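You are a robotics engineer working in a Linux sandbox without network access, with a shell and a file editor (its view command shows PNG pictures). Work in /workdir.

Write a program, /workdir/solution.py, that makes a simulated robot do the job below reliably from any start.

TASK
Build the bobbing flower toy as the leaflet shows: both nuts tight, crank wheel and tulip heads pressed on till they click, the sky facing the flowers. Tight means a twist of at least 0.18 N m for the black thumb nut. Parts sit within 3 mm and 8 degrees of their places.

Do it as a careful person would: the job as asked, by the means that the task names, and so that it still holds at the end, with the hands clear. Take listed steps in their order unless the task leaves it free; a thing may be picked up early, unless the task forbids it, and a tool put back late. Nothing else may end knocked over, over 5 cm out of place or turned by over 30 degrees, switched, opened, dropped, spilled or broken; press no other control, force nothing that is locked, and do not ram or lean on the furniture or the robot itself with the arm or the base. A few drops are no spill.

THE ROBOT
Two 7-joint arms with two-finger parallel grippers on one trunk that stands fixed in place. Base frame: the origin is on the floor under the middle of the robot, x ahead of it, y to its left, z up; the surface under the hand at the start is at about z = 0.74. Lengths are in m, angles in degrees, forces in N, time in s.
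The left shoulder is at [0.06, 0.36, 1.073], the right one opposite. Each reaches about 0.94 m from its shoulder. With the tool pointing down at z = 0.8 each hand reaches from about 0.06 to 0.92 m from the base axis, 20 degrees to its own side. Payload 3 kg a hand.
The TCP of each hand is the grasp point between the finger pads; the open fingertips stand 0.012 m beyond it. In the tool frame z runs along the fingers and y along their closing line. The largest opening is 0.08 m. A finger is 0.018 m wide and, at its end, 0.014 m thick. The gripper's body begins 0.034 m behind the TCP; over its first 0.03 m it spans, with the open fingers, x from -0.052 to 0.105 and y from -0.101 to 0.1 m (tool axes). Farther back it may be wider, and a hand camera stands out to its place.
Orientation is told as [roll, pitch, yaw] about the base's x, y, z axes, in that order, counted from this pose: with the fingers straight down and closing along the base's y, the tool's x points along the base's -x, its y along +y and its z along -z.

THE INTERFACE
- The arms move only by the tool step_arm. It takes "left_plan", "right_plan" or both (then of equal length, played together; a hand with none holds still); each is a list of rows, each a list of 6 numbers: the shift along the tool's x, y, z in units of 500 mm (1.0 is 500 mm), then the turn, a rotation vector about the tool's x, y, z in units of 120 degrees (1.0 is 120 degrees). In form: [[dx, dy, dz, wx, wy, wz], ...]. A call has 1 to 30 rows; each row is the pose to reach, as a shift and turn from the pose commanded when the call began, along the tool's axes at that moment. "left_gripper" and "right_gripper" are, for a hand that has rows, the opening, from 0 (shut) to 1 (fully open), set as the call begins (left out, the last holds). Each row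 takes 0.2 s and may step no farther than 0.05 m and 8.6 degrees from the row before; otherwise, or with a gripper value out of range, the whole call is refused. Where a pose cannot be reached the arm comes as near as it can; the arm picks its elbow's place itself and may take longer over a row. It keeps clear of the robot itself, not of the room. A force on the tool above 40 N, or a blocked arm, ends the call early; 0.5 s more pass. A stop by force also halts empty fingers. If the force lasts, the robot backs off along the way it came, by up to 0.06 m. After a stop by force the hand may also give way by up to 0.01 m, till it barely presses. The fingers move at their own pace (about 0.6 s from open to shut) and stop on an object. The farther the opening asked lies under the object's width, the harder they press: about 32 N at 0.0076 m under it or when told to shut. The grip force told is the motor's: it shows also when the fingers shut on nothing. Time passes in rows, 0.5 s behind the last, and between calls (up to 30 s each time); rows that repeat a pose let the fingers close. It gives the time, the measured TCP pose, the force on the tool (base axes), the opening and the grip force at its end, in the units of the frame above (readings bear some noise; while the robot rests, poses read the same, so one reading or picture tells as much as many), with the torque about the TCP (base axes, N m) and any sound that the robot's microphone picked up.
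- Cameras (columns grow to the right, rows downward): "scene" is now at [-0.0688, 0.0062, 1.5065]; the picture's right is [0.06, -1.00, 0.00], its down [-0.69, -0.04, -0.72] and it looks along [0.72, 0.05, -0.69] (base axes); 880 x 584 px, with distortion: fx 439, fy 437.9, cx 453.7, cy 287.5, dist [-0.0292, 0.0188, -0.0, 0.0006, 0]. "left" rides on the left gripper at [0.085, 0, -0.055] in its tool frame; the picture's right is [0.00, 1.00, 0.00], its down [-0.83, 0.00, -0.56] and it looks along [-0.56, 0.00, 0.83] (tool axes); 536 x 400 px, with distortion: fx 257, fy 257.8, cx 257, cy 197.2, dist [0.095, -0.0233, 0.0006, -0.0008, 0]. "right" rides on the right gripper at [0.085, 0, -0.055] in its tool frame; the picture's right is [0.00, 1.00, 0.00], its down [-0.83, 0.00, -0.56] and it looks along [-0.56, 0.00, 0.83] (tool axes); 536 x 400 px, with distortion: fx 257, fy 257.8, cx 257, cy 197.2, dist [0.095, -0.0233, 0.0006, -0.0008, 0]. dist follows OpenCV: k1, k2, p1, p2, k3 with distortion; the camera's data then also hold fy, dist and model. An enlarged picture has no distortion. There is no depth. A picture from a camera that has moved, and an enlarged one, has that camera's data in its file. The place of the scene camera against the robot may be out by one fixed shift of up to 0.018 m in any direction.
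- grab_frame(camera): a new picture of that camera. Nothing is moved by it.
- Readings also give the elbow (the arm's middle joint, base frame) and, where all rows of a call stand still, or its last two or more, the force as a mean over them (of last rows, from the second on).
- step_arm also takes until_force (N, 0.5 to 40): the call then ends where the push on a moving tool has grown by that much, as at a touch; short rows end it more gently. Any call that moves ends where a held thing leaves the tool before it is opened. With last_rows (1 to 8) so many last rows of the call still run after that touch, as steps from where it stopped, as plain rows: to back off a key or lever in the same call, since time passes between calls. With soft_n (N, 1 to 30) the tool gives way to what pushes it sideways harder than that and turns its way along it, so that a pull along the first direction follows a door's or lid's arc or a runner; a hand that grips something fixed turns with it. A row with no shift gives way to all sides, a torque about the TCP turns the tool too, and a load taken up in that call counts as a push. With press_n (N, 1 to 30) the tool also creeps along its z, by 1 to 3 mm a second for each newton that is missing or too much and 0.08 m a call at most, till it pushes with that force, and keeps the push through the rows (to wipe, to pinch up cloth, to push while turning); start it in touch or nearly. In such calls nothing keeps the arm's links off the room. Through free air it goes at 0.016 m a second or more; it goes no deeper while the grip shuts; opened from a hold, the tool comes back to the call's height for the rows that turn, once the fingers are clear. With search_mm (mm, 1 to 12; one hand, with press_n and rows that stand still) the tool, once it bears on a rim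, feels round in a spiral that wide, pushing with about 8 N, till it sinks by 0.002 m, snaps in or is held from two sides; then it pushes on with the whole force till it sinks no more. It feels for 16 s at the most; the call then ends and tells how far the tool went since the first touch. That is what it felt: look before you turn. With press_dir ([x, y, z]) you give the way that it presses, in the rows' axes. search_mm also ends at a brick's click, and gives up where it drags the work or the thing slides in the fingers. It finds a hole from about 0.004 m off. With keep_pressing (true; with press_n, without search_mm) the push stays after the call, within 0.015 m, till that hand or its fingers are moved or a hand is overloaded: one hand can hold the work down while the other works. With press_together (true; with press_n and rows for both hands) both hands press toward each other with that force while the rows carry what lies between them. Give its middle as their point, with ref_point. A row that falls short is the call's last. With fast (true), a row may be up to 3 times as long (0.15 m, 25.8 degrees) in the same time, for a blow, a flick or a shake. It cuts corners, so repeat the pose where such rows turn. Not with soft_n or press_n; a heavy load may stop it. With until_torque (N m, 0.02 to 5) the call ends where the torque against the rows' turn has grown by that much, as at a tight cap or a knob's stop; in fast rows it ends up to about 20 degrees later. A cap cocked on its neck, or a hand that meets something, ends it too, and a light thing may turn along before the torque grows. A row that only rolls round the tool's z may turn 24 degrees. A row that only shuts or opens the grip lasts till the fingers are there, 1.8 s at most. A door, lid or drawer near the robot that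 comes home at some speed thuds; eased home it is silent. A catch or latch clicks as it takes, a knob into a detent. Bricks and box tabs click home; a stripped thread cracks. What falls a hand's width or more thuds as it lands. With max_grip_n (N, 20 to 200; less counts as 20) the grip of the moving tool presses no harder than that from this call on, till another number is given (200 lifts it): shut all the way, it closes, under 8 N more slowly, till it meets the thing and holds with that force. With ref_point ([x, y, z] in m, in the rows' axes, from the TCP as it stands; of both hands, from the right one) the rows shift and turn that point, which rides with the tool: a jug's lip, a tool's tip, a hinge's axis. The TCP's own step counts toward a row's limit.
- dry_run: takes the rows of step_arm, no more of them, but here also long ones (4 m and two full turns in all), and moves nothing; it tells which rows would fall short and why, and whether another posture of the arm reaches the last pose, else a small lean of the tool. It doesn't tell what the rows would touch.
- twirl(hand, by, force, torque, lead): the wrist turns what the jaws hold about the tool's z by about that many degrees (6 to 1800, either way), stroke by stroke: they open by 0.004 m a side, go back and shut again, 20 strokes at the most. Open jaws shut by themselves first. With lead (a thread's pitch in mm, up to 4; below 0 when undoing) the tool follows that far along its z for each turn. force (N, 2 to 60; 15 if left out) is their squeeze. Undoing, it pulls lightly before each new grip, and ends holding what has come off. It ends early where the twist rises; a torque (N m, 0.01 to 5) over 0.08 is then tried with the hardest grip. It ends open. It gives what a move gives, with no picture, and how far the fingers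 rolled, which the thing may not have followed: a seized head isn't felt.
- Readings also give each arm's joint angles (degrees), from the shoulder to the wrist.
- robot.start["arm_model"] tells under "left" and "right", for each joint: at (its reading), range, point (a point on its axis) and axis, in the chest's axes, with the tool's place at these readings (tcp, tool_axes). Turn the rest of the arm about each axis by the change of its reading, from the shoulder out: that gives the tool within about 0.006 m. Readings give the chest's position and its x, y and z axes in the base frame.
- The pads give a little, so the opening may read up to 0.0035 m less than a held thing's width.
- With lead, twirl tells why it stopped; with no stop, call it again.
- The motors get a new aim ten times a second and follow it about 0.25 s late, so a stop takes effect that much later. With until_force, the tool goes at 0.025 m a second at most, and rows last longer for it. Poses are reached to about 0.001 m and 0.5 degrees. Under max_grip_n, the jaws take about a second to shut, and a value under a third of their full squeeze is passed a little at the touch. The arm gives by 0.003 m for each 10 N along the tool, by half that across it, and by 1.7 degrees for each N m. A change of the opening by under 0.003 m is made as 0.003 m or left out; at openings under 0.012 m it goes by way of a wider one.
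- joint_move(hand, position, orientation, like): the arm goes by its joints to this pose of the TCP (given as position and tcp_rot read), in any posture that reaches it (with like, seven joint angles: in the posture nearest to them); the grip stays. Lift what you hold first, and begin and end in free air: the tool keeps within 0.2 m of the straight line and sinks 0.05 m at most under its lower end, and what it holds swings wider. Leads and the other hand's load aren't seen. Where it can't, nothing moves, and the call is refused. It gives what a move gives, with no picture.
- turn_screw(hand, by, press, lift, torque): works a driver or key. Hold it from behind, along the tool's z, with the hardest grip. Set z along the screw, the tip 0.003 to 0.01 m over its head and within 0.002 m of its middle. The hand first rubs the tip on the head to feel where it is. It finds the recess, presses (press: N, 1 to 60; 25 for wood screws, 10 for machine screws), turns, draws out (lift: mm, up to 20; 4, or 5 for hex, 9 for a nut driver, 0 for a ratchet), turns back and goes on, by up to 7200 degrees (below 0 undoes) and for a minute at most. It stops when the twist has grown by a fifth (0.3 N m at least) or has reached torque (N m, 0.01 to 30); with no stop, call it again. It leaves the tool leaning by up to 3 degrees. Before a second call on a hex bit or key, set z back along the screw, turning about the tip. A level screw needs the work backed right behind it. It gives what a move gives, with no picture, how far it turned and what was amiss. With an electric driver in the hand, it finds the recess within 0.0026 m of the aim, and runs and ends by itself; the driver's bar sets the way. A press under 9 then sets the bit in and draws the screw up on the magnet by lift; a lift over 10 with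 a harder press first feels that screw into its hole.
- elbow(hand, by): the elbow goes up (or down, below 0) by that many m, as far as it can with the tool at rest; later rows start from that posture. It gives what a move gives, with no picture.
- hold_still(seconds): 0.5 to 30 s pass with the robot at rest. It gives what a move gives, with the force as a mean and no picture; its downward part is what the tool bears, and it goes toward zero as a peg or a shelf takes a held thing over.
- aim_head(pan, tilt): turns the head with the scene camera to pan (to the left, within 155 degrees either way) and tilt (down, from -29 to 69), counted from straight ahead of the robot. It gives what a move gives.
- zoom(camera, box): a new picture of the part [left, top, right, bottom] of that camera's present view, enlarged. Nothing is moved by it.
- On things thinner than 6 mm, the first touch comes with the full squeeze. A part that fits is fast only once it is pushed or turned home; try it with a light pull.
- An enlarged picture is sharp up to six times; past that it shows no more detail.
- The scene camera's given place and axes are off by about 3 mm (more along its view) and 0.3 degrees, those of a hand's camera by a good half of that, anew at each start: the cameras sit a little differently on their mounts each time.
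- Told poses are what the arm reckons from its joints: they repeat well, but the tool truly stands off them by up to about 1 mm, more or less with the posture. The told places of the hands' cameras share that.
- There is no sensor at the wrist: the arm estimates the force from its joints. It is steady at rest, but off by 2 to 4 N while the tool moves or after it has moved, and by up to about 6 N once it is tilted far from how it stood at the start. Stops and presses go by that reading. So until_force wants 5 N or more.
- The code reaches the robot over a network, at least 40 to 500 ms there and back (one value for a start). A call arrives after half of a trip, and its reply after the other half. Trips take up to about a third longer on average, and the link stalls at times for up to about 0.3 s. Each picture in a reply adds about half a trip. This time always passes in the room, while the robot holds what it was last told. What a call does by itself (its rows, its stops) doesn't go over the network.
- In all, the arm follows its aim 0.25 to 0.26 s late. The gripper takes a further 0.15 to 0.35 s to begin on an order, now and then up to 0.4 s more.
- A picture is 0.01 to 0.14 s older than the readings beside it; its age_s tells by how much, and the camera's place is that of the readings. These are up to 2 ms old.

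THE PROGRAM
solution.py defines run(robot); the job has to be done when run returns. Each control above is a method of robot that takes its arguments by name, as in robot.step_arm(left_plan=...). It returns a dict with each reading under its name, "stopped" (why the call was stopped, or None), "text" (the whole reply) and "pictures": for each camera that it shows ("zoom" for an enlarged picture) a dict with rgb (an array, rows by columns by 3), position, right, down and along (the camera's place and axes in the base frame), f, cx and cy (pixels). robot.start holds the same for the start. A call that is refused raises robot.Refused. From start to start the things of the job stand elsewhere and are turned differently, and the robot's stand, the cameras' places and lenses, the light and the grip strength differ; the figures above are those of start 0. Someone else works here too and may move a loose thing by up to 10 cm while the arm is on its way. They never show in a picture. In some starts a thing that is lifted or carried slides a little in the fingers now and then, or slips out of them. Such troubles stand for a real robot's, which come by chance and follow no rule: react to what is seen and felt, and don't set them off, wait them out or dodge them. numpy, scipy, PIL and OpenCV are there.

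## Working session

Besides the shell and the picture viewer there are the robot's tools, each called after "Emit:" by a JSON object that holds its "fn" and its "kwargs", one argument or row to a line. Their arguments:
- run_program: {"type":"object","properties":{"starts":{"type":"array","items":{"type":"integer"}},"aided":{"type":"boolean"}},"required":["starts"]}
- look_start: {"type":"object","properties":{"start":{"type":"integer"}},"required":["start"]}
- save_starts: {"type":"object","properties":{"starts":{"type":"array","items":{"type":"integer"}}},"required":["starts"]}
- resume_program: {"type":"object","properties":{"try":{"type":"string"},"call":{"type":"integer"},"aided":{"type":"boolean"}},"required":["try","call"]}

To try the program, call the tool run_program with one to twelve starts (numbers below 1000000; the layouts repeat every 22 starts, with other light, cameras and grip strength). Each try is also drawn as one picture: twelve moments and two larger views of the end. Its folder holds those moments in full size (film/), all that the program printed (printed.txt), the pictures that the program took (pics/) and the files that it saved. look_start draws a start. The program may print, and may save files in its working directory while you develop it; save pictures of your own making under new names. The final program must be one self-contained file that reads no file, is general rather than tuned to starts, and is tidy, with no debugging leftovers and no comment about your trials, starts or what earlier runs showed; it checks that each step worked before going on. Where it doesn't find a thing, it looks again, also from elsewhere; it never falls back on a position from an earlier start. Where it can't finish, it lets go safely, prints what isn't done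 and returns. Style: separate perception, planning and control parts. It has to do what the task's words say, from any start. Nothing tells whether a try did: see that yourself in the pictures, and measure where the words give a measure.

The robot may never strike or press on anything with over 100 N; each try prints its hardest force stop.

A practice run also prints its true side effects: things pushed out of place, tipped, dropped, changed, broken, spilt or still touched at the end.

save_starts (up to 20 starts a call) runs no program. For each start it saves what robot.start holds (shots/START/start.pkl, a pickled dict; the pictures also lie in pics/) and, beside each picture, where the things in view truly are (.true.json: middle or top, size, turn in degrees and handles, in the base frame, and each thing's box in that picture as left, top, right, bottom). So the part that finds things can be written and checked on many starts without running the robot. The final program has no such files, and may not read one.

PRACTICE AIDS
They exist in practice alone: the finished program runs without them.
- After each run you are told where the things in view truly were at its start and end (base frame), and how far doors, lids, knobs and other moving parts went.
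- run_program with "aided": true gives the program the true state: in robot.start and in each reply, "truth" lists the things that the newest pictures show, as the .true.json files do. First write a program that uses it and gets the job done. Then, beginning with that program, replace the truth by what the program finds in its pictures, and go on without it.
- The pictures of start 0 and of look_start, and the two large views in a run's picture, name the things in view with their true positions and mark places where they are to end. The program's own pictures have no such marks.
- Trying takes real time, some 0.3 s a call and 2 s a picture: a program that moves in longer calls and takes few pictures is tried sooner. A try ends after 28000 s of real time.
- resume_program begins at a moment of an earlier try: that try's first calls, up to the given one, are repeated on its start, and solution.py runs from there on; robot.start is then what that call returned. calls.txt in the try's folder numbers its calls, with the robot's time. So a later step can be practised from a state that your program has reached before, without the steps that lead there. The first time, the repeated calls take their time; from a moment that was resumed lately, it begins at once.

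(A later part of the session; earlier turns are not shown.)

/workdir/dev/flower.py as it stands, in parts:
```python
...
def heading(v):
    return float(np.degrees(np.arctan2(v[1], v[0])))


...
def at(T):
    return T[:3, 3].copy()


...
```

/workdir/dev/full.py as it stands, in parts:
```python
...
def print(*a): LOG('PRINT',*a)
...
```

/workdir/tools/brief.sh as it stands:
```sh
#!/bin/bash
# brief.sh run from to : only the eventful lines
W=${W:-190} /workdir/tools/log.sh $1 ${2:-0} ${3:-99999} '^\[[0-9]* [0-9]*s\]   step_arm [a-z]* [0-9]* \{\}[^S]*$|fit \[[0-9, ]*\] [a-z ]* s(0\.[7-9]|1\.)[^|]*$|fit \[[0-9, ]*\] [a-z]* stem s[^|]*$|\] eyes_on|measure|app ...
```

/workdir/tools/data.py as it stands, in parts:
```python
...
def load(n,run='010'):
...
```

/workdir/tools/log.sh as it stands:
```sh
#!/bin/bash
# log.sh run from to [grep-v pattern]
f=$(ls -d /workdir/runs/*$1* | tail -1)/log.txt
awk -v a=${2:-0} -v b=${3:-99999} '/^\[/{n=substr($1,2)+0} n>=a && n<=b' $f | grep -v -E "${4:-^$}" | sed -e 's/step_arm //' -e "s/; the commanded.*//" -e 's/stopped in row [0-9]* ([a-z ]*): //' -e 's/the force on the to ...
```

```bash
cd /workdir && cat src/30_vision.py
```

```text
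# ======================================================================================================
# Perception
# ======================================================================================================

class Palette:
    """Tells for each colour how likely it is to be each of the paints, after balancing on the table's colour."""

    BALANCED_CLOTH = np.array([82.0, 100.0, 116.0])
    # paint: (log red over green, log blue over green, log brightness over the table's), and their spreads
    SAMPLES = [
        (CLOTH, (-0.17, 0.125, -0.2), (0.05, 0.05, 0.55)),
        (WOOD, (0.22, -0.32, -0.35), (0.08, 0.075, 0.42)),
        (DARK, (-0.03, 0.03, -1.15), (0.08, 0.08, 0.36)),
        (DARK, (0.24, -0.33, -1.75), (0.13, 0.15, 0.4)),
        (GREEN, (-0.64, -0.6, -0.6), (0.11, 0.11, 0.45)),
        (LIME, (-0.51, -0.83, -0.45), (0.07, 0.15, 0.45)),
        (LIME, (-0.37, -0.72, -0.35), (0.06, 0.1, 0.45)),
        (BLUE, (-0.36, 0.57, -0.75), (0.2, 0.13, 0.5)),
        (ORANGE, (0.63, -0.89, -0.35), (0.1, 0.24, 0.45)),
        (RED, (0.95, -0.04, -0.6), (0.2, 0.1, 0.55)),
        (YELLOW, (0.13, -1.25, -0.1), (0.07, 0.33, 0.4)),
        (PURPLE, (0.4, 0.75, -0.5), (0.12, 0.13, 0.45)),
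        (WHITE, (-0.01, -0.01, 0.05), (0.055, 0.055, 0.42)),
        (AZURE, (-0.36, 0.22, 0.1), (0.06, 0.05, 0.4)),
    ]
    GLOSSY = (GREEN, LIME, ORANGE, RED, YELLOW, PURPLE)
    SHEENS = ((0.5, 0.2), (1.4, 0.1))   # how much white light may lie over a glossy paint, and how often

    def __init__(self, samples):
        """The samples are colours from around the table top, which is the commonest tint among them."""
        tints = self.features(samples)[:, :2]
        alike = np.linalg.norm(tints[:, None] - tints[None], axis=2) < 0.05
        cloth = self.cloth = np.median(samples[alike[alike.sum(axis=1).argmax()]], axis=0)
        levels = np.arange(64) * 4 + 1.5
        colours = np.stack(np.meshgrid(levels, levels, levels, indexing="ij"), axis=-1).reshape(-1, 3)
        features = self.features(colours * (self.BALANCED_CLOTH / cloth))
        odds = np.zeros((PLAIN + 1, len(colours)), np.float32)
        for paint, *sample in self.SAMPLES:
            for mean, spread, weight in self.variants(paint, *sample):
                far = (((features - mean) / spread) ** 2).sum(axis=1)
                odds[paint] += weight * (1 + far / 10) ** -6.5 / np.prod(spread)
        self.table = odds / (odds.sum(axis=0) + 0.02)

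    def variants(self, paint, mean, spread):
        yield mean, spread, 1
        tint = np.exp([mean[0], 0, mean[1]])
        for sheen, weight in self.SHEENS * (paint in self.GLOSSY):
            r, g, b = np.log(tint / tint.mean() + sheen)
            yield (r - g, b - g, mean[2] - 0.1), (0.04 + abs(r - g) / 8, 0.04 + abs(b - g) / 8, 0.5), weight

    @staticmethod
    def features(rgb):
        r, g, b = np.log(rgb.T + 6.0)
        return np.column_stack([r - g, b - g, np.log(rgb.mean(axis=1) + 6.0) - np.log(106.0)])

    def chance(self, paint, rgb):
        level = np.clip(rgb, 0, 255).astype(np.int32) >> 2
        return self.table[paint, (level[..., 0] << 12) + (level[..., 1] << 6) + level[..., 2]]


class Camera:
    """A pinhole camera; its axes are the picture's right, its down and the way it looks."""

    def __init__(self, origin, axes, focal, middle, size):
        self.origin, self.axes, self.focal = np.array(origin, float), np.array(axes, float), float(focal)
        self.middle, self.size = np.array(middle, float), np.array(size)

    def project(self, points):
        local = (points - self.origin) @ self.axes.T
        depth = np.maximum(local[..., 2], 1e-3)
        return local[..., :2] * (self.focal / depth[..., None]) + self.middle, depth

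    def shows(self, pixels, margin=3):
        return np.all((pixels > margin) & (pixels < self.size - 1 - margin), axis=-1)

    def rays(self, pixels):
        """Directions through the pixels, scaled to unit depth."""
        flat = (np.asarray(pixels, float) - self.middle) / self.focal
        return flat @ self.axes[:2] + self.axes[2]

    def box_around(self, points):
        """The part of the picture to enlarge so that it shows these points."""
        pixels = np.clip(self.project(np.asarray(points))[0], 0, self.size)
        low, high = pixels.min(axis=0), pixels.max(axis=0)
        half = self.size / 2 * np.clip(((high - low + 8) / self.size).max(), 1 / 6, 0.99)
        middle = np.clip((low + high) / 2, half, self.size - half)
        return [int(round(edge)) for edge in (*(middle - half), *(middle + half))]


class View(Camera):
    """An enlarged picture, with how far its camera may be off (slack) and the hands as they stood in it."""

    def __init__(self, picture, name, camera, slack, hands, palette):
        self.rgb = cv2.GaussianBlur(np.asarray(picture["rgb"], np.float32), (0, 0), 0.7)
        super().__init__(camera.origin, camera.axes, picture["f"], (picture["cx"], picture["cy"]), self.rgb.shape[1::-1])
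        self.name, self.slack, self.hands, self.palette = name, slack, hands, palette
        self._chances = {}

    def colours(self, pixels):
        return cv2.remap(self.rgb, pixels.astype(np.float32), None, cv2.INTER_LINEAR, borderMode=cv2.BORDER_REPLICATE)

    def chances(self, paint):
        if paint not in self._chances:
            self._chances[paint] = self.palette.chance(paint, self.rgb)
        return self._chances[paint]


def cast(view, placed, pixels):
    """Depth, paint and owner of what each pixel would show of the placed shapes; -1 where it shows none."""
    depth, paint, owner = np.full(len(pixels), np.inf), np.full(len(pixels), -1), np.full(len(pixels), -1)
    rays = view.rays(pixels)
    for index, (shape, T) in enumerate(placed):
        eye, local = apply(inverse(T), view.origin), rays @ T[:3, :3]
        toward = shape.middle - eye
        along = unit(local) @ toward
        near = np.flatnonzero((toward @ toward - along ** 2 < shape.radius ** 2) & (along > -shape.radius))
        faces = np.flatnonzero(((shape.centre - eye) * shape.normal).sum(axis=1) < -1e-9)
        if not len(near) or not len(faces):
            continue
        spokes = shape.quads[faces] - eye
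        planes = np.cross(spokes, np.roll(spokes, -1, axis=1))
        inside = np.ones((len(near), len(faces)), bool)
        for k in range(4):
            inside &= local[near] @ planes[:, k].T <= 1e-15
        ray, face = np.nonzero(inside)
        ray, face = near[ray], faces[face]
        slope = np.minimum((local[ray] * shape.normal[face]).sum(axis=1), -1e-9)
        far = ((shape.centre[face] - eye) * shape.normal[face]).sum(axis=1) / slope
        far = far + shape.inlay[face] * 0.0015 / slope
        order = np.argsort(-far)
        order = order[far[order] < depth[ray[order]]]
        depth[ray[order]], paint[ray[order]], owner[ray[order]] = far[order], shape.paint[face[order]], index
    return depth, paint, owner


class Outline:
    """Points on the visible paint borders of a shape, with their normals in the picture pointing away from it."""

    def __init__(self, view, shape, T, others=(), count=160):
        eye = apply(inverse(T), view.origin)
        front = np.append(((shape.centre - eye) * shape.normal).sum(axis=1) < 0, False)[shape.sides]
        paints = np.append(shape.paint, -1)[shape.sides]
        ends, depth = view.project(apply(T, shape.edges))
        border = (front[:, 0] != front[:, 1]) | (front[:, 0] & (paints[:, 0] != paints[:, 1]))
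        length = np.linalg.norm(ends[:, 1] - ends[:, 0], axis=1) * (border & (depth.min(axis=1) > 0.01))
        total = np.cumsum(np.minimum(length, 3000))
        marks = np.arange(0.5, total[-1], 2.0)
        edge = np.searchsorted(total, marks)
        part = 1 - (total[edge] - marks) / np.minimum(length[edge], 3000)
        points = shape.edges[edge, 0] + (shape.edges[edge, 1] - shape.edges[edge, 0]) * part[:, None]
        pixels, depth = view.project(apply(T, points))
        chosen = np.flatnonzero(view.shows(pixels, 5))
        chosen = chosen[::1 + len(chosen) // (2 * count)]
        edge, part, points, pixels, depth = (a[chosen] for a in (edge, part, points, pixels, depth))
        normal = unit(ends[edge, 1] - ends[edge, 0]) @ [[0, 1], [-1, 0]]
        probes = np.vstack([pixels - 0.4 * normal, pixels + 0.4 * normal])
        far, paint, owner = (a.reshape(2, -1) for a in cast(view, [(shape, T), *others], probes))
        inner = np.argmin(np.where(owner == 0, far, np.inf), axis=0)
        each = np.arange(len(edge))
        own, other = paint[inner, each], paint[1 - inner, each]
        good = (owner[inner, each] == 0) & (own != other) & (own != PLAIN) & (far.min(axis=0) > depth - 0.004)
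        good &= np.where(owner[1 - inner, each] == 0, other != PLAIN, far[1 - inner, each] > depth - 0.001)
        self.edge, self.part, self.points = edge[good], part[good], points[good]
        self.pixels, self.depth = pixels[good], depth[good]
        self.normal = (normal * (1 - 2 * inner)[:, None])[good]
        self.own, self.other = own[good], np.where(other == PLAIN, -1, other)[good]

    def match(self, view, reach):
        """How far along its normal each point's border lies in the picture, and how plain the evidence is."""
        if not len(self.points):
            return np.zeros(0), np.zeros(0)
        grain = np.median(self.depth) / view.focal
        stride = max(1.0, 0.0002 / grain)
        deep, span = int(np.clip(0.0013 / grain / stride, 3, 6)), int(np.clip(reach / grain / stride, 2, 60))
        offsets = np.arange(-span, span + 1)
        probes = stride * np.arange(-span - deep, span + deep + 1)
        rgb = view.colours(self.pixels[:, None] + probes[None, :, None] * self.normal[:, None])

        def beside(values, k):
            return values[:, deep + k:deep + k + len(offsets)]

        def fading(paint, way):
            """How much less of a paint lies that way; glossy things show their paint only some way in."""
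            chance = view.palette.chance(paint[:, None], rgb)
            far, near, beyond = ((beside(chance, way * k) + beside(chance, way * (k + 1))) / 2 for k in (-deep, -3, 2))
            return np.maximum(near, 0.7 * far) - beyond

        leaving = fading(self.own, 1)
        evidence = np.clip(np.where(self.other[:, None] < 0, leaving, 0.6 * leaving + 0.4 * fading(self.other, -1)), 0, 1)
        root = np.sqrt(rgb + 4)
        before, here, after = (np.linalg.norm(beside(root, k + 1) - beside(root, k - 1), axis=2) for k in (-1, 0, 1))
        peak = (here >= before) & (here >= after)
        score = peak * evidence * np.sqrt(here) * np.exp(-(offsets / (span + 1.0)) ** 2)
        best = (np.arange(len(score)), score.argmax(axis=1))
        fine = (after[best] - before[best]) / np.maximum(2 * (2 * here[best] - before[best] - after[best]), 1e-6)
        strength = peak[best] * np.clip(evidence[best] * 2, 0, 1) * np.clip(here[best] / 0.4, 0, 1)
        return stride * (offsets[best[1]] + np.clip(fine, -0.5, 0.5)), strength


class Guess:
    """A shape's pose as far as it is known: it may be off by these spreads (mm, degrees) in the given frame."""

    def __init__(self, shape, pose, frame, spread):
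        self.shape, self.first, self.frame = shape, pose, frame
        self.spread = np.maximum(spread, 1e-3) * np.array([MM] * 3 + [np.pi / 180] * 3)
        self.change = np.zeros(6)
        self.support, self.points, self.camera_shifts = 0, 0, {}

    @property
    def pose(self):
        return self.frame @ twist(self.change) @ inverse(self.frame) @ self.first


OUTLINE_BIAS = 0.0002   # by about so much an outline as a whole may look wider or narrower than it is


def fit(guesses, views, others=(), reach=0.004):
    """Moves the guesses till their outlines lie on the borders in the views; each camera may shift by its slack.

    Each guess gets the cameras' shifts and its support: the share of its outline that was found, as a geometric mean
    over the views."""
    cameras = sorted({view.name for view in views})
    slots = {camera: 6 * len(guesses) + 3 * k for k, camera in enumerate(cameras)}
    slack = {view.name: view.slack for view in views}
    spread = np.concatenate([guess.spread for guess in guesses] + [[slack[camera]] * 3 for camera in cameras])
    state = np.concatenate([guess.change for guess in guesses] + [np.zeros(3 * len(cameras))])
    origins = [view.origin for view in views]

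    def take(state):
        for k, guess in enumerate(guesses):
            guess.change = state[6 * k:6 * k + 6]
        for view, origin in zip(views, origins):
            view.origin = origin + state[slots[view.name]:][:3]

    def sight(reach):
        found = []
        for (k, guess), view in itertools.product(enumerate(guesses), views):
            rest = [(g.shape, g.pose) for g in guesses if g is not guess] + list(others) + view.hands
            outline = Outline(view, guess.shape, guess.pose, rest)
            offset, strength = outline.match(view, reach)
            if len(offset):
                found.append((k, view, outline, outline.pixels + offset[:, None] * outline.normal, strength))
        return found

    def misfit(k, view, outline, targets):
        """Distances (m) of the outline's points from their borders, their noise, and their derivatives."""
        guess = guesses[k]
        points = apply(guess.pose, outline.points)
        pixels, depth = view.project(points)
        across = outline.normal @ view.axes[:2]
        across -= np.outer(((pixels - view.middle) * outline.normal).sum(axis=1) / view.focal, view.axes[2])
        levers = points - apply(guess.frame, guess.change[:3])
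        rates = np.zeros((len(points), len(state)))
        rates[:, 6 * k:6 * k + 3] = across @ guess.frame[:3, :3]
        rates[:, 6 * k + 3:6 * k + 6] = np.cross(levers, across) @ guess.frame[:3, :3]
        rates[:, slots[view.name]:slots[view.name] + 3] = -across
        errors = ((pixels - targets) * outline.normal).sum(axis=1) * depth / view.focal
        return errors, np.hypot(0.5 * depth / view.focal, 0.00015), rates

    ladder = [reach]
    while ladder[-1] > 0.0012:
        ladder.append(ladder[-1] * 0.6)
    for rung in [reach] + ladder + [0.0008]:
        found = sight(rung)
        for narrowing in (0.6, 0.35, 0.2, 0.2):
            normal, pull = np.diag(spread ** -2.0), -state / spread ** 2
            for k, view, outline, targets, strength in found:
                errors, noise, rates = misfit(k, view, outline, targets)
                width = np.maximum(rung * narrowing, 1.5 * noise)
                weights = strength / (1 + (errors / width) ** 2) ** 2 / np.maximum(noise, width / 3) ** 2
                weights *= min(1.0, 50 / len(errors))
                common = weights / (weights.sum() + OUTLINE_BIAS ** -2)
                normal += rates.T @ ((rates - common @ rates) * weights[:, None])
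                pull -= rates.T @ ((errors - common @ errors) * weights)
            state = state + np.linalg.solve(normal, pull)
            take(state)
    tally = np.zeros((len(guesses), 3))
    for k, view, outline, targets, strength in found:
        errors, noise, _ = misfit(k, view, outline, targets)
        say, share = min(len(errors), 40), ((np.abs(errors) < 3 * noise) & (strength > 0.4)).mean()
        tally[k] += say * np.log(max(share, 0.08)), say, len(errors)
    for guess, (logs, say, count) in zip(guesses, tally):
        guess.support, guess.points = np.exp(logs / max(say, 1)) * min(say / 20, 1), int(count)
        guess.camera_shifts = {camera: state[slot:slot + 3] for camera, slot in slots.items()}
    for view, origin in zip(views, origins):
        view.origin = origin


def paint_map(view, paint, known, blur):
    """How much of a paint shows around each pixel, that of the known things aside."""
    free = np.ones(view.rgb.shape[:2], np.uint8)
    for other, T in known:
        pixels, depth = view.project(apply(T, other.quads[other.paint == paint]))
        for quad in pixels[depth.min(axis=1) > 0.01].round().astype(np.int32):
            cv2.fillConvexPoly(free, quad, 0)
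    return cv2.GaussianBlur(view.chances(paint) * cv2.erode(free, None), (0, 0), max(blur, 0.6))


def patches(views, paint, points, known, size):
    """The middles of patches of a paint, about that large, that two of the views show at the same of these points."""
    votes = []
    for view in views:
        pixels, depth = view.project(points)
        column, row = np.clip(pixels, 0, view.size - 1).astype(int).T
        votes.append(paint_map(view, paint, known, 0.003 * view.focal / np.median(depth))[row, column] * view.shows(pixels))
    votes = np.sort(votes, axis=0)
    votes = np.sqrt(votes[-1] * votes[-2]) + 0.5 * votes[:-2].sum(axis=0)
    while votes.max() > 0.2:
        near = np.linalg.norm(points - points[votes.argmax()], axis=1) < size
        yield np.average(points, axis=0, weights=votes * near * (votes > 0.5 * votes.max()))
        votes[near] = 0


def scan(view, shape, poses, offsets, blur, known=(), keep=4):
    """The likeliest distinct placements among the poses shifted by the offsets; known things are blanked out."""
    spread = blur * view.focal / np.median(view.project(apply(poses[0], shape.middle) + offsets)[1])
    maps = np.zeros((PLAIN + 1, *view.rgb.shape[:2]), np.float32)
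    for paint in np.unique(shape.paint):
        maps[paint] = paint_map(view, paint, known, 0.5 * spread)
    outlines = [(T, Outline(view, shape, T, count=70)) for T in poses]
    outlines = [(T, outline) for T, outline in outlines if len(outline.points) >= 12]
    if outlines and len(offsets) > 1000:
        chief = np.bincount(np.concatenate([outline.own for _, outline in outlines])).argmax()
        middle = np.vstack([apply(T, outline.points[outline.own == chief]) for T, outline in outlines]).mean(axis=0)
        side = 1 + int(shape.radius / blur * spread)
        pixels = view.project(middle + offsets)[0]
        column, row = np.clip(pixels, 0, view.size - 1).astype(int).T
        presence = cv2.blur(maps[chief], (side, side))[row, column] * view.shows(pixels, -side / 2)
        offsets = offsets[presence >= 0.25 * presence.max()]

    def scores(outline, T, offsets, which):
        pixels = view.project(apply(T, outline.points[which]) + offsets[:, None])[0]
        total = 0
        for side in (1, -1):
            probe = pixels - side * max(spread, 1.5) * outline.normal[which]
            column, row = np.moveaxis(np.clip(probe + 0.5, 0, view.size - 1).astype(int), -1, 0)
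            total = total + side * maps[outline.own[which], row, column] * view.shows(pixels)
        return total.mean(axis=1)

    found = []
    for T, outline in outlines:
        rough = scores(outline, T, offsets, slice(None, None, 1 + len(outline.points) // 16))
        likely = offsets[np.argsort(-rough)[:400]]
        fine = scores(outline, T, likely, slice(None))
        found += [(fine[k], shift(likely[k]) @ T) for k in np.argsort(-fine)[:40]]
    best = []
    for score, T in sorted(found, key=lambda item: -item[0]):
        corners = apply(T, shape.corners)
        if all(np.linalg.norm(corners[:, None] - apply(B, shape.corners), axis=2).min(axis=1).max()
               > max(4 * blur, 0.5 * shape.radius * (shape.radius < 0.04)) for _, B in best):
            best.append((score, T))
            if len(best) == keep:
                break
    return best
```

```bash
cd /workdir && cat tools/ov.py tools/replay.py tools/sky.py tools/dry.py; python tools/ov.py 045_start207 2 1 142 145
```

```text
"usage: ov.py run cols scale n1 n2 a-b ..."
import sys,glob,os; sys.path.insert(0,'/workdir/tools')
from mont import mont
run=sorted(glob.glob(f'/workdir/runs/*{sys.argv[1]}*'))[-1]; fs=sorted(glob.glob(run+'/ov/*.jpg')); sel=[]
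for a in sys.argv[4:]:
    lo,hi=(map(int,a.split('-')) if '-' in a else (int(a),int(a))); sel+=[f for f in fs if lo<=int(os.path.basename(f)[:4])<=hi]
from PIL import Image
ims=[Image.open(f).convert('RGB') for f in (sel or fs)]; ims=[i.resize((536,int(i.size[1]*536/i.size[0]))) if i.size[0]>600 and len(ims)>2 else i for i in ims]
mont(ims,'/workdir/pics/a.png',int(sys.argv[2]),float(sys.argv[3])); print(run,len(ims))
"offline replay of recorded perception steps"
import sys,glob,json,os
os.makedirs('/tmp/off',exist_ok=True); os.chdir('/tmp/off')
exec(open('/workdir/dev/flower.py').read()+open('/workdir/dev/dbg.py').read())
D.record=False; VERB=[True]
def LOG(*a):
    if VERB[0]: print(*a)
def rundir(run): return sorted(glob.glob(f'/workdir/runs/*{run}*'))[-1]
def records(run):
    out=[]
    with open(rundir(run)+'/rec.pkl','rb') as fh:
        while True:
            try: out.append(pickle.load(fh))
            except EOFError: return out
class Fake:
    start=None
    class Refused(Exception): pass
    def __init__(s,run,pic): s.files=sorted(glob.glob(rundir(run)+'/pics/*_zoom.png'),key=lambda f:int(os.path.basename(f).split('_')[0])); s.k=pic+int(os.environ.get('OFF',0))
    def zoom(s,camera,box):
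        f=s.files[s.k]; s.k+=1; d=json.load(open(f[:-3]+'json')); d['rgb']=cv2.imread(f)[...,::-1].copy()
        return dict(pictures=dict(zoom=d),text='')
def setup(run,r):
    b=restore(Fake(run,r['pic']),r['state'])
    def dec(k,x):
        if k=='seat': s=Seat.__new__(Seat); vars(s).update(x); s.host=b.world.things[x['host']]; return s
        return b.world.things[x] if k=='thing' else b.arms[x] if k=='arm' else x
    return b,[dec(*x) for x in r['args']]
def replay(run,r):
    b,a=setup(run,r)
    try: res=getattr(b,r['name'])(*a); err=None
    except Mishap as e: err=str(e)
    flush(); D.fits=[]
    return b,a,err
def show(ns,cols=3,scale=.8):
    sys.path.insert(0,'/workdir/tools'); from mont import mont; from PIL import Image
    mont([Image.open(f'/tmp/off/ov/{n:04d}.jpg').convert('RGB') for n in ns if os.path.exists(f'/tmp/off/ov/{n:04d}.jpg')],'/workdir/pics/a.png',cols,scale)
if __name__=='__main__':
    run=sys.argv[1]; R=records(run); lo,hi=int(sys.argv[2]),int(sys.argv[3]); os.system('rm -f /tmp/off/ov/*')
    for r in R:
        if lo<=r['n']<=hi: print('##',r['n'],r['name']); print('   =>',replay(run,r)[2])
    show(range(lo,hi+6),*(map(eval,sys.argv[4:6])))
import sys; sys.path.insert(0,'/workdir/tools')
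from dry import *
def upto(n,k0):
    w=world(n); b=Dry(w); b.on=False
    for k,(th,seat) in enumerate(leaflet_steps(w)):
        if k==k0: return w,b,th,seat
        b.make_room(th,seat); th.attach(seat.host,seat.pose)
        if th.kind in STEMS: th.pose=shift(0,0,-.006)@th.pose
if __name__=='__main__':
  for n in range(22):
    w,b,th,seat=upto(n,16); r=w.racks[2].pose; S=r@SKY_RIGHTED; sh=SHOULDERS['left']
    print(n,'base',(at(w.base.pose)[:2]*1000).round(),round(heading(w.base.pose[:3,0])+90),'studs',[round(float(posture(s,w.base.pose@at_mm(*st,135)@DOWN)[0]),3) for s,st in zip(HANDS,STUDS)],'rack',(at(r)[:2]*1000).round(),round(heading(r[:3,0])+90),'plane',round(float((at(S)-sh)@S[:3,1]),3),'foot u',round(float((sh-at(S))@S[:3,0]),3))
"dry.py layouts [steps]: the planner on the true layouts, nothing moves"
import sys,time; sys.path.insert(0,'/workdir/tools')
from worlds import *
def PS(T): return f"{angle_between(T[:3,2],-Z):.0f}>{heading(T[:3,2]):.0f}"
class FakeArm(Arm):
    pose=None; opening=.08
class Dry(Builder):
    def __init__(s,w):
        s.world=w; s.out=[]; s.rig=s; s.arms={h:FakeArm(s,h) for h in HANDS}; s.reset()
        for r in w.racks: r.home=r.pose
    def reset(s):
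        for h,a in s.arms.items(): a.pose=PARKED[h]; a.load=None
    def way(s,arm,goal,opening):
        if route(arm.side,arm.pose,goal,s.space(arm),opening,arm.load) is None: s.out.append('NOWAY')
        arm.pose=goal
    def slide(s,root,goal,holds,least=.03):
        if norm(apply(goal,root.shape.corners)-apply(root.pose,root.shape.corners))<least: return
        d=at(goal)-at(root.pose); m=f"<{root.kind.name[:3]} {d[0]*1000:.0f},{d[1]*1000:.0f},{turn_vector(inverse(root.pose)@goal)[2]:.0f}"
        try:
            if s.on: a,b=s.grips_on(root,holds,goal); m+=a.side[0].upper()
            root.pose=goal
        except Mishap: m+=' NOGRIP'
        if s.on or root.kind is BASE: s.out.append(m+'>')
    def carry_all(s,th,seat,verbose):
        m=''
        for _ in range(5):
            goals=seat.stations()
            try: a,b=s.plan(th,goals)
            except Mishap: m+='-'; continue
            arm=s.arms[a.side]; s.way(arm,shift(a.back)@a.tool,a.opening)
            th.pose=a.station.pose; arm.pose=a.tool; th.attach(arm); arm.load=th; arm.pose=shift(a.station.way*a.station.length)@a.tool
            s.way(arm,standoff(b,th,s.space(arm)),a.width)
            th.attach(None,b.station.pose); arm.load=None; arm.pose=shift(b.back)@b.tool
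            if b.station not in goals or True: s.way(arm,PARKED[arm.side],.08)
            m+=a.side[0].upper()+(f'({a.cost+b.cost:.0f})' if a.cost+b.cost>2.5 else '')+(f'v{b.station.short*1000:.0f}' if b.station.short else '')
            if verbose: print(th.kind.name,PS(a.tool),round(a.cost,1),round(float(posture(a.side,a.tool)[0]),3),PS(b.tool),round(b.cost,1),round(float(posture(a.side,b.tool)[0]),3),(at(inverse(b.station.pose)@b.tool)*1000).round().tolist())
            if th.kind is SKY: m+=f"[{(inverse(b.station.pose)@b.tool)[0,3]*1000:.0f} {posture(a.side,a.tool)[0]:.3f} {posture(a.side,b.tool)[0]:.3f}]"
            if b.station in goals: return m,shift(-seat.way*b.station.short)@b.station.pose
        return m+'FAIL',seat.pose
def dry(n,verbose=False,only=None):
    w=world(n); b=Dry(w); b.out.append(f'{n}:')
    for k,(th,seat) in enumerate(leaflet_steps(w)):
        b.on=not only or k in only; b.make_room(th,seat); T=seat.pose
        if not th.known: b.out.append('?'+th.kind.name[:3])
        elif b.on:
            if k==4: b.out.append('/'.join(f"{posture(s,w.base.pose@at_mm(*st,135)@DOWN)[0]:.3f}" for s,st in zip(HANDS,STUDS)))
            t=time.time(); m,T=b.carry_all(th,seat,verbose); b.out.append(th.kind.name[:3]+':'+m+(f'[{time.time()-t:.0f}s]' if time.time()-t>25 else ''))
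        th.attach(seat.host,T)
        if th.kind in STEMS: th.pose=shift(0,0,-.006)@th.pose
    print(' '.join(b.out),flush=True); return w
if __name__=='__main__':
    only=eval(sys.argv[2]) if len(sys.argv)>2 else None; ns=eval(sys.argv[1])
    for n in np.ravel(ns): dry(int(n),np.ndim(ns)==0,only)
/workdir/runs/045_start207 2
```

View /workdir/pics/a.png

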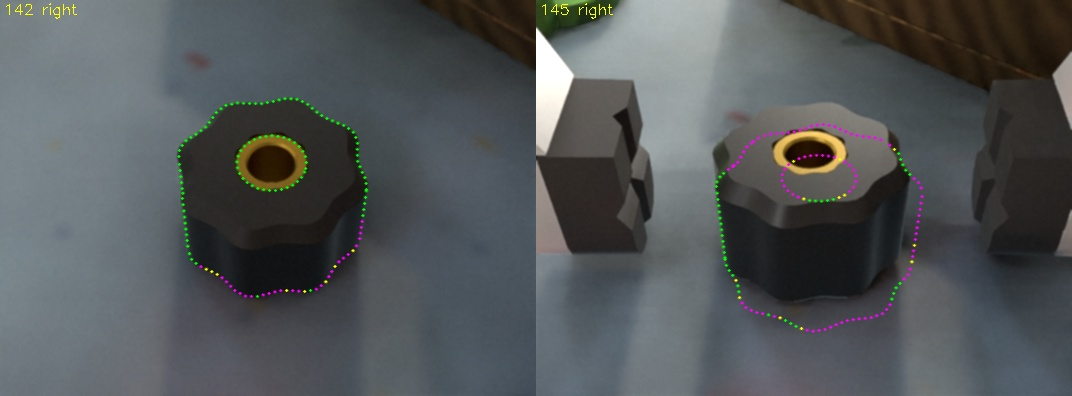

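```bash
cd /workdir && W=200 tools/brief.sh 045_start211 95 243 | grep -v "fit \[" | head -120
```

```text
[95] misfit camshaft out 0.1 beside 0.5 askew 0.2
[96] === checkpoint i3 call 96
[96] install deck
[96] misfit deck out -92.3 beside 204.0 askew 6.4
 pick left [565.3 74.9 754. ] yaw -91 lean 0>-117 open 63 back [ 0. 0. 55.] cost 0.8 in-part [ 0. 0. 14.]
 place left [764.9 32.6 846.1] yaw -97 lean 0>122 open 78 back [ 0. -0. 55.] cost 0.0 in-part [ 0. 0. 14.] 5.7s
[101] !! take the deck has been moved
[101] !! install the deck has been moved
[101] PRINT Trouble: the deck has been moved.
[101] recover
[101] survey
[104] install deck
[104] misfit deck out -92.1 beside 222.9 askew 5.5
 pick left [547.8 77.4 753.9] yaw -92 lean 0>-112 open 78 back [ 0. 0. 55.] cost 0.0 in-part [ 0. -0. 14.]
 place left [766.3 33.6 846.1] yaw -97 lean 0>-89 open 78 back [-0. 0. 55.] cost 0.0 in-part [ 0. 0. 14.] 0.3s
[112] left 1 {left_gripper: 0.0} [546.8 76.7 753.6] yaw -92 lean 0>178 F [ 1.3 -0.6 1. ] o 55.7 
[113] carry
[117] -> eyes_on [left, right] 4.1s
[121] left 24 {until_force: 7} [763.8 32.4 846.4] yaw -97 lean 1>91 F [ 2.1 -1.7 3.4] o 55.7 
[125] !! check the deck isnt in its place
[125] !! install the deck isnt in its place
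[125] PRINT Trouble: the deck isnt in its place.
[125] recover
[125] survey
[128] joint_move left 0 {position: [0.4, 0.55, 1.0], orientation: [0.0, 0.0, -25.0], like: [-22, -25, -8, 152, -4, 53, -51]} [ 400.5 550.1 1000.2] yaw -25 lean 0>51 F [ 1.1 -0.2 -0.5] o 77.8 (J, [-18,
[130] install deck
[130] locate deck
[137] misfit deck out -39.8 beside 63.6 askew 36.8
[137] give_room deck
[137] slide base
[137] grips_on base
[137] -> grips_on 
 pick right [752.1 -80.5 820.2] yaw 83 lean 15>83 open 77 back [ -2. -14. 53.] cost 0.0 in-part [115. -0. 80.]
 place right [750.1 -81.3 820.2] yaw 92 lean 15>92 open 77 back [ 0. -14. 53.] cost 0.0 in-part [115. 0. 80.] 1.1s
[145] right 1 {right_gripper: 0.0} [751.1 -81.2 820.2] yaw 83 lean 15>83 F [-0.5 -0.7 0.6] o 55.7 
[149] !! plan no hand can bring the deck to its place
[149] !! install no hand can bring the deck to its place
[149] PRINT Trouble: no hand can bring the deck to its place.
[149] recover
[149] survey
[152] install deck
[152] misfit deck out -39.7 beside 64.4 askew 37.0
 pick left [806.9 65.9 826.7] yaw -62 lean 6>-64 open 63 back [-2. 5. 55.] cost 2.0 in-part [24. 0. 25.]
 place left [752.7 58.9 857.4] yaw -90 lean 30>-90 open 78 back [ 0. 28. 48.] cost 0.0 in-part [-24. 0. 25.] 3.4s
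[160] left 1 {left_gripper: 0.0} [808.7 65.4 823.8] yaw -64 lean 7>-65 F [ 1.7 0.2 -0.6] o 55.4 
[161] carry
[166] -> eyes_on [left, right] 4.3s
[170] left 24 {until_force: 7} [751.3 60.4 867.2] yaw -90 lean 32>-89 F [ 1.6 -1.8 -0.3] o 55.4 STOP touch
[171] left 5 {press_n: 9, , search_mm: 3} [751.3 60. 856.8] yaw -90 lean 32>-90 F [ 1.8 -1.7 0.3] o 55.4 STOP it sank and bears again, or is held from two sides
[175] misfit deck out -0.3 beside 0.2 askew 0.5
[177] === checkpoint i4 call 177
[177] slide cradle
[177] grips_on cradle
[177] -> grips_on 
 pick left [624.4 131.4 774. ] yaw 5 lean 0>-132 open 32 back [ 0. 0. 55.] cost 0.0 in-part [-82. -12. 34.]
 place left [592.9 133.1 773.8] yaw -1 lean 0>-71 open 32 back [-0. 0. 55.] cost 0.0 in-part [-82. -12. 34.] 0.1s
[183] left 1 {left_gripper: 0.0} [623.2 131.1 772.8] yaw 5 lean 0>-85 F [0.3 0.2 0.2] o 9.6 
[187] slide base
[187] grips_on base
[187] -> grips_on 
 pick left [751.1 34.1 842. ] yaw -90 lean 0>-90 open 78 back [ 0. 0. 55.] cost 0.0 in-part [ 0. 0. 102.]
 place left [711.1 64.1 842. ] yaw -90 lean 0>-90 open 78 back [ 0. 0. 55.] cost 0.0 in-part [ 0. 0. 102.] 0.4s
[194] left 1 {left_gripper: 0.0} [751.1 34.7 841.3] yaw -90 lean 0>-90 F [ 0.8 -0.4 -0.3] o 55.7 
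[198] install nut
[198] misfit nut out -103.9 beside 354.7 askew 0.2
 pick left [ 550.4 -169.5 755.9] yaw 175 lean 0>90 open 48 back [ 0. -0. 55.] cost 0.0 in-part [ 0. -0. 16.]
 place left [690.9 156.2 860. ] yaw -90 lean 0>-11 open 48 back [-0. 0. 55.] cost 1.0 in-part [ 0. 0. 16.] 0.8s
[204] left 1 {left_gripper: 0.0} [ 550.3 -168.8 755.7] yaw 175 lean 0>-5 F [ 1.8 -1.7 0.5] o 25.9 
[205] carry
[210] -> eyes_on [left, right] 4.5s
[214] left 12 {until_force: 7} [691.5 156. 865.3] yaw -90 lean 1>82 F [-0.2 -0.5 1.4] o 25.9 
[214] screw left
[215] twirl left 0 {by: 1200, torque: 0.12, lead: 1.0} [689.5 155.8 863.6] yaw 129 lean 1>20 F [ 1.4 0.2 -0.1] o 41.0 (J, [-18, 43, 42, 100, -37, 50, -192]) 
[215] TEXT fingers rolled: 1040.0 | strokes: 7
[216] twirl left 0 {by: 1200, torque: 0.12, lead: 1.0} [687.9 156.1 861.3] yaw 128 lean 1>-43 F [ 2.3 -0.1 -0.8] o 41.0 (J, [-19, 44, 42, 100, -37, 50, -192]) 
[216] TEXT fingers rolled: 900.0 | strokes: 6
[217] twirl left 0 {by: 1200, torque: 0.12, lead: 1.0} [687.6 156.7 860.7] yaw -74 lean 1>-11 F [ 1.7 -1.1 0.3] o 41.0 (J, [4, 35, 15, 102, -12, 44, -48]) STOP the twist at the wrist rose to the torqu
[217] TEXT fingers rolled: 202.0 | strokes: 4 | stopped: the twist at the wrist rose to the torque asked for
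[218] twirl left 0 {by: 120, torque: 0.27, lead: 1.0} [687.7 156.2 860.6] yaw -96 lean 1>-6 F [ 1.8 -0.3 0.3] o 41.0 (J, [1, 36, 19, 102, -16, 44, -68]) STOP the twist at the wrist rose to the torque 
[218] TEXT fingers rolled: 48.0 | strokes: 2 | stopped: the twist at the wrist rose to the torque asked for
[222] misfit nut out -0.6 beside 0.7 askew 0.5
[224] === checkpoint i5 call 224
[224] slide cradle
[224] slide base
[224] install nut
[224] misfit nut out -104.8 beside 155.0 askew 0.3
 pick right [ 635.9 -151.7 756. ] yaw -3 lean 0>88 open 48 back [-0. -0. 55.] cost 0.0 in-part [ 0. 0. 16.]
 place right [730.6 -28.4 860.2] yaw 91 lean 0>-157 open 40 back [ 0. 0. 55.] cost 1.0 in-part [ 0. -0. 16.] 2.5s
[231] right 1 {right_gripper: 0.0} [ 633.9 -152.4 755.6] yaw -3 lean 0>163 F [-0.8 -0.2 0.8] o 26.2 
[232] carry
[234] !! carry the nut cant be made out in the fingers
[234] !! install the nut cant be made out in the fingers
[234] PRINT Trouble: the nut cant be made out in the fingers.
[234] recover
[234] survey
[237] install nut
[237] misfit nut out 140.8 beside 619.4 askew 0.4
 pick held
 place right [730.6 -26.8 859.5] yaw 62 lean 0>-128 open 48 back [ 0. 0. 55.] cost 1.2 in-part [-0. -1. 16.] 0.6s
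[237] carry
[240] carry
[242] !! carry the nut cant be made out in the fingers
[242] !! plan the nut cant be made out in the fingers
[242] !! install the nut cant be made out in the fingers
[242] PRINT Trouble: the nut cant be made out in the fingers.
[242] recover
[242] survey
```

```bash
cd /workdir && W=330 tools/log.sh 045_start212 150 226 "fit \[|misfit|withdraw" | grep -E "twirl|TEXT|screw|!!|install|gripper: 0.0" | cut -c1-420
```

```text
[166] left 1 {left_gripper: 0.0} [560.5 -99.7 755.2] yaw -2 lean 0>-92 F [ 0.7 -1.8 0.7] o 26.2 
[176] screw left
[177] twirl left 0 {by: 1200, torque: 0.12, lead: 1.0} [717.6 140.9 862. ] yaw 126 lean 1>36 F [-1.1 -0.8 0.8] o 41.4 (J, [-15, 49, 42, 91, -38, 55, -194]) 
[177] TEXT fingers rolled: 1070.0 | strokes: 7
[178] twirl left 0 {by: 1200, torque: 0.12, lead: 1.0} [716.5 141.3 860.4] yaw 126 lean 1>-4 F [ 1.1 0.1 -0.4] o 41.3 (J, [-15, 48, 41, 92, -38, 54, -195]) 
[178] TEXT fingers rolled: 900.0 | strokes: 6
[179] twirl left 0 {by: 1200, torque: 0.12, lead: 1.0} [716.1 141.5 860.2] yaw -170 lean 1>-4 F [-0.5 0.6 -0.5] o 40.9 (J, [-7, 44, 30, 93, -27, 50, -136]) STOP the twist at the wrist rose to the torque asked for 
[179] TEXT fingers rolled: 135.0 | strokes: 3 | stopped: the twist at the wrist rose to the torque asked for
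[180] twirl left 0 {by: 120, torque: 0.27, lead: 1.0} [716.7 141.4 860.3] yaw -171 lean 1>9 F [ 0.5 -1.1 -1.7] o 40.9 (J, [-7, 44, 30, 93, -28, 50, -137]) STOP the twist at the wrist rose to the torque asked for 
[180] TEXT fingers rolled: 61.0 | strokes: 2 | stopped: the twist at the wrist rose to the torque asked for
[186] install nut
[195] right 1 {right_gripper: 0.0} [ 620. -205.7 756.2] yaw 52 lean 0>160 F [0.5 0.9 0.5] o 26.0 
[205] screw right
[206] twirl right 0 {by: 1200, torque: 0.12, lead: 1.0} [745.2 -47.5 863.1] yaw -90 lean 1>60 F [ 0.8 1.5 -0.8] o 41.4 (J, [34, 51, -13, 73, 14, 56, 107]) 
[206] TEXT fingers rolled: 970.0 | strokes: 6
[207] twirl right 0 {by: 1200, torque: 0.12, lead: 1.0} [744.5 -49.9 859.7] yaw -90 lean 2>52 F [ 2.4 -0.5 1.4] o 41.0 (J, [34, 51, -13, 74, 14, 55, 108]) 
[207] TEXT fingers rolled: 900.0 | strokes: 6
[208] twirl right 0 {by: 1200, torque: 0.12, lead: 1.0} [742.7 -50.9 858. ] yaw 54 lean 2>35 F [ 0.4 0.8 -0.2] o 41.0 (J, [16, 50, 12, 76, -11, 53, -25]) STOP the twist at the wrist rose to the torque asked for 
[208] TEXT fingers rolled: 261.0 | strokes: 4 | stopped: the twist at the wrist rose to the torque asked for
[209] twirl right 0 {by: 120, torque: 0.27, lead: 1.0} [742.3 -54. 858.6] yaw -77 lean 2>32 F [1. 1. 0.2] o 40.4 (J, [33, 50, -12, 76, 11, 53, 96]) 
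[209] TEXT fingers rolled: 120.0 | strokes: 3
[210] twirl right 0 {by: 120, torque: 0.27, lead: 1.0} [736.8 -55.7 858.8] yaw -88 lean 1>47 F [ 1.2 1.1 -0.5] o 41.5 (J, [34, 49, -13, 77, 13, 54, 106]) 
[210] TEXT fingers rolled: 120.0 | strokes: 3
[211] twirl right 0 {by: 120, torque: 0.27, lead: 1.0} [737.4 -56.8 858.8] yaw -88 lean 1>58 F [ 1.4 0.6 -1.1] o 41.4 (J, [34, 49, -13, 77, 13, 55, 106]) 
[211] TEXT fingers rolled: 120.0 | strokes: 2
[212] twirl right 0 {by: 120, torque: 0.21, lead: 1.0} [736.9 -56.9 858.6] yaw -87 lean 1>67 F [-1.1 -0.3 -0.3] o 41.4 (J, [33, 49, -13, 77, 12, 55, 104]) 
[212] TEXT fingers rolled: 120.0 | strokes: 3
[212] !! screw the nut doesnt get tight
[212] !! install the nut doesnt get tight
[220] install nut
[223] !! install the nut isnt where it was
[226] install nut
[226] !! plan no hand can bring the nut to its place
[226] !! install no hand can bring the nut to its place
```

```bash
cd /workdir && W=250 tools/log.sh 045_start212 196 224 "misfit|withdraw|twirl|TEXT" | cut -c1-250; python - <<'E'
import pickle,numpy as np,glob
exec(open('/workdir/dev/flower.py').read())
for i in (4,5):
    S=pickle.load(open(f'/workdir/runs/045_start212/cp_i{i}.pkl','rb')); T=S['things'][0][0]; print(i,at(T),heading(T[:3,0]))
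E
grep -n -i "nut" runs/045_start212/*.txt | grep -v "^runs/045_start212/log" | head; ls runs/045_start212
```

```text
[196] right 3 {} [ 619.8 -205.8 771. ] yaw 52 lean 0>160 F [ 0.4 1.6 -0.1] o 26.0 
[196] carry
[197] right 21 {} [746.4 -44.7 916.8] yaw -19 lean 0>116 F [-0.5 -1.1 0.2] o 26.1 (J, [28, 47, -4, 70, 4, 63, 41]) 
[198] fit [198] nut s0.97 n144 d[-0.4 -0.6 -0.1 0.2 -0.2 -0.1] {}
[199] right 7 {until_force: 8} [746. -45.1 880.7] yaw -19 lean 1>105 F [ 0.7 -1. -0.1] o 26.1 
[199] eyes_on right
[200] left 19 {left_gripper: 1.0} [763. 213. 999.3] yaw -96 lean 16>-105 F [-1.2 -0.2 1.8] o 80.0 (J, [-16, 40, 33, 78, -5, 68, -84]) 
[201] left 9 {} [804.6 173.2 935.8] yaw -105 lean 18>-105 F [-0.8 -0.2 -1. ] o 80.0 
[201] -> eyes_on [right, left] 4.1s
[201] measure right nut
[203] fit [202, 203] nut s0.81 n243 d[-0.4 -0.6 -0.1 0.3 -0.1 -0.4] {left: [-0.1, -0.5, 1.1]}
[203] fit [202, 203] grp s0.95 n286 d[ 1. -0.3 0.3 0.1 -0.1 0.3] {left: [0.6, -0.0, -0.7]}
[203] fit [202, 203] nut s0.81 n249 d[-0.5 -0. 0.4 0. -0.2 -0.2] | grp s0.97 n284 d[-0.1 -0. 0.2 0. 0. 0. ] {left: [0.6, 0.1, -0.4]}
[204] right 4 {until_force: 8} [747.2 -44.8 879.2] yaw -19 lean 1>101 F [ 1.5 0. -1.4] o 26.1 
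[204] insert right nut
[205] right 12 {until_force: 7} [747.1 -44.8 866.4] yaw -19 lean 1>95 F [ 0. -1.2 2.1] o 26.1 
[205] screw right
[212] !! screw the nut doesnt get tight
[212] !! install the nut doesnt get tight
[212] PRINT Trouble: the nut doesnt get tight.
[212] recover
[213] right 1 {right_gripper: 0.606} [736.9 -56.9 858.5] yaw -87 lean 1>67 F [-1.1 -0.3 -0.2] o 48.4 
[214] right 10 {} [736.7 -57.2 913.7] yaw -87 lean 1>67 F [1. 0.3 1.3] o 48.4 
[214] survey
[215] left 21 {left_gripper: 1.0} [ 443.1 510.9 1000.5] yaw -34 lean 2>-107 F [-0.8 -1.8 0.6] o 80.0 (J, [-40, -18, 19, 148, 9, 51, -62]) 
[216] left 7 {} [400. 549.6 999.4] yaw -25 lean 0>-89 F [-0.7 -0.3 -1. ] o 80.0 
[217] right 20 {right_gripper: 1.0} [ 467.2 -450.6 999.7] yaw 3 lean 0>93 F [2.1 0.9 1.3] o 80.0 (J, [16, -19, -29, 148, -12, 49, -6]) 
[218] right 9 {} [ 398.2 -550. 1000. ] yaw 25 lean 0>6 F [-0.4 0.6 -0.9] o 80.0 
[219] joint_move right 0 {position: [0.4, -0.55, 1.0], orientation: [0.0, 0.0, 25.0], like: [-22, -25, -8, 152, -4, 53, -51]} [ 400.1 -550. 1000.3] yaw 25 lean 0>141 F [ 1.5 -0.7 -1.3] o 80.0 (J, [-18, -22, -11, 153, -6, 49, -50]) 
[220] fit [220] grp s0.42 n123 d[-1.1 2.6 -0.1 -0. 0. -3.7] {}
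[220] fit [220] grp s0.84 n119 d[-2.7 0.3 -0.1 0. 0.1 -0.2] {}
[220] fit [220] leaflet s0.84 n64 d[ 1. 0.2 0.1 -0. 0. -0. ] {}
[220] fit [220] grp s0.98 n85 d[ 2.4 0. 0.1 -0. -0. -0. ] {}
[220] fit [220] grp s0.99 n220 d[ 1. 0.7 -0. 0. 0. -0.3] {}
[220] fit [220] grp s0.74 n138 d[ 0.3 0. 0.2 -0.1 0.1 -0. ] {}
[220] fit [220] grp s0.98 n182 d[-0. -0.1 0. 0. 0. -0. ] {}
[220] fit [220] yellow tulip s1.00 n26 d[ 0.4 0. 0. -0. -0. 17.9] {}
[220] fit [220] purple tulip s0.96 n28 d[ 0.1 -0. -0. -0. -0. 2. ] {}
[220] fit [220] leaf pair s0.84 n44 d[ 0. -0.2 -0. 0. 0. 0. ] {}
[220] fit [220] leaf pair s0.86 n37 d[-0.2 -0.2 -0. 0. -0. 0.3] {}
[220] fit [220] leaf pair s0.81 n43 d[-0.1 0.2 -0. 0. 0. 0.3] {}
[220] install nut
[221] right 18 {right_gripper: 0.606} [ 669.8 -153. 1000.5] yaw -12 lean 0>-129 F [ 1.4 -0.1 0.5] o 48.0 (J, [6, 21, 15, 102, -6, 58, 35]) 
[222] right 11 {} [739.2 -55. 920.5] yaw -22 lean 0>-40 F [ 0.8 0.3 -1. ] o 48.0 
[223] fit [223] grp s0.71 n101 d[-1.4 -0.7 0.3 -0. 0.2 -0.5] {}
[223] fit [223] nut s0.26 n140 d[-0.3 0.1 -4.4 2.2 2.9 -0.8] {}
[223] !! install the nut isnt where it was
[223] PRINT Trouble: the nut isnt where it was.
[223] recover
[223] survey
[224] right 21 {right_gripper: 1.0} [ 465.8 -456.6 999.1] yaw 16 lean 0>43 F [ 1.6 -1.1 -0.5] o 80.0 (J, [-14, -17, 0, 149, 0, 48, -30]) 
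4 [0.77748735 0.02020176 0.73997152] -100.59537110591643
5 [0.73205027 0.04849166 0.74027217] -93.5887074850068
runs/045_start212/printed.txt:1:['nut', 'crank wheel', 'short stem', 'medium stem', 'long stem', 'leaf pair', 'leaf pair', 'leaf pair', 'purple tulip', 'red tulip', 'yellow tulip', 'toadstool', 'fence', 'sky'] 232 calls 724 s real 955.1 s robot
calls.txt
cp_i1.pkl
cp_i2.pkl
cp_i3.pkl
cp_i4.pkl
cp_i5.pkl
film
film.png
log.txt
ov
pics
printed.txt
rec.pkl
solution.py
```

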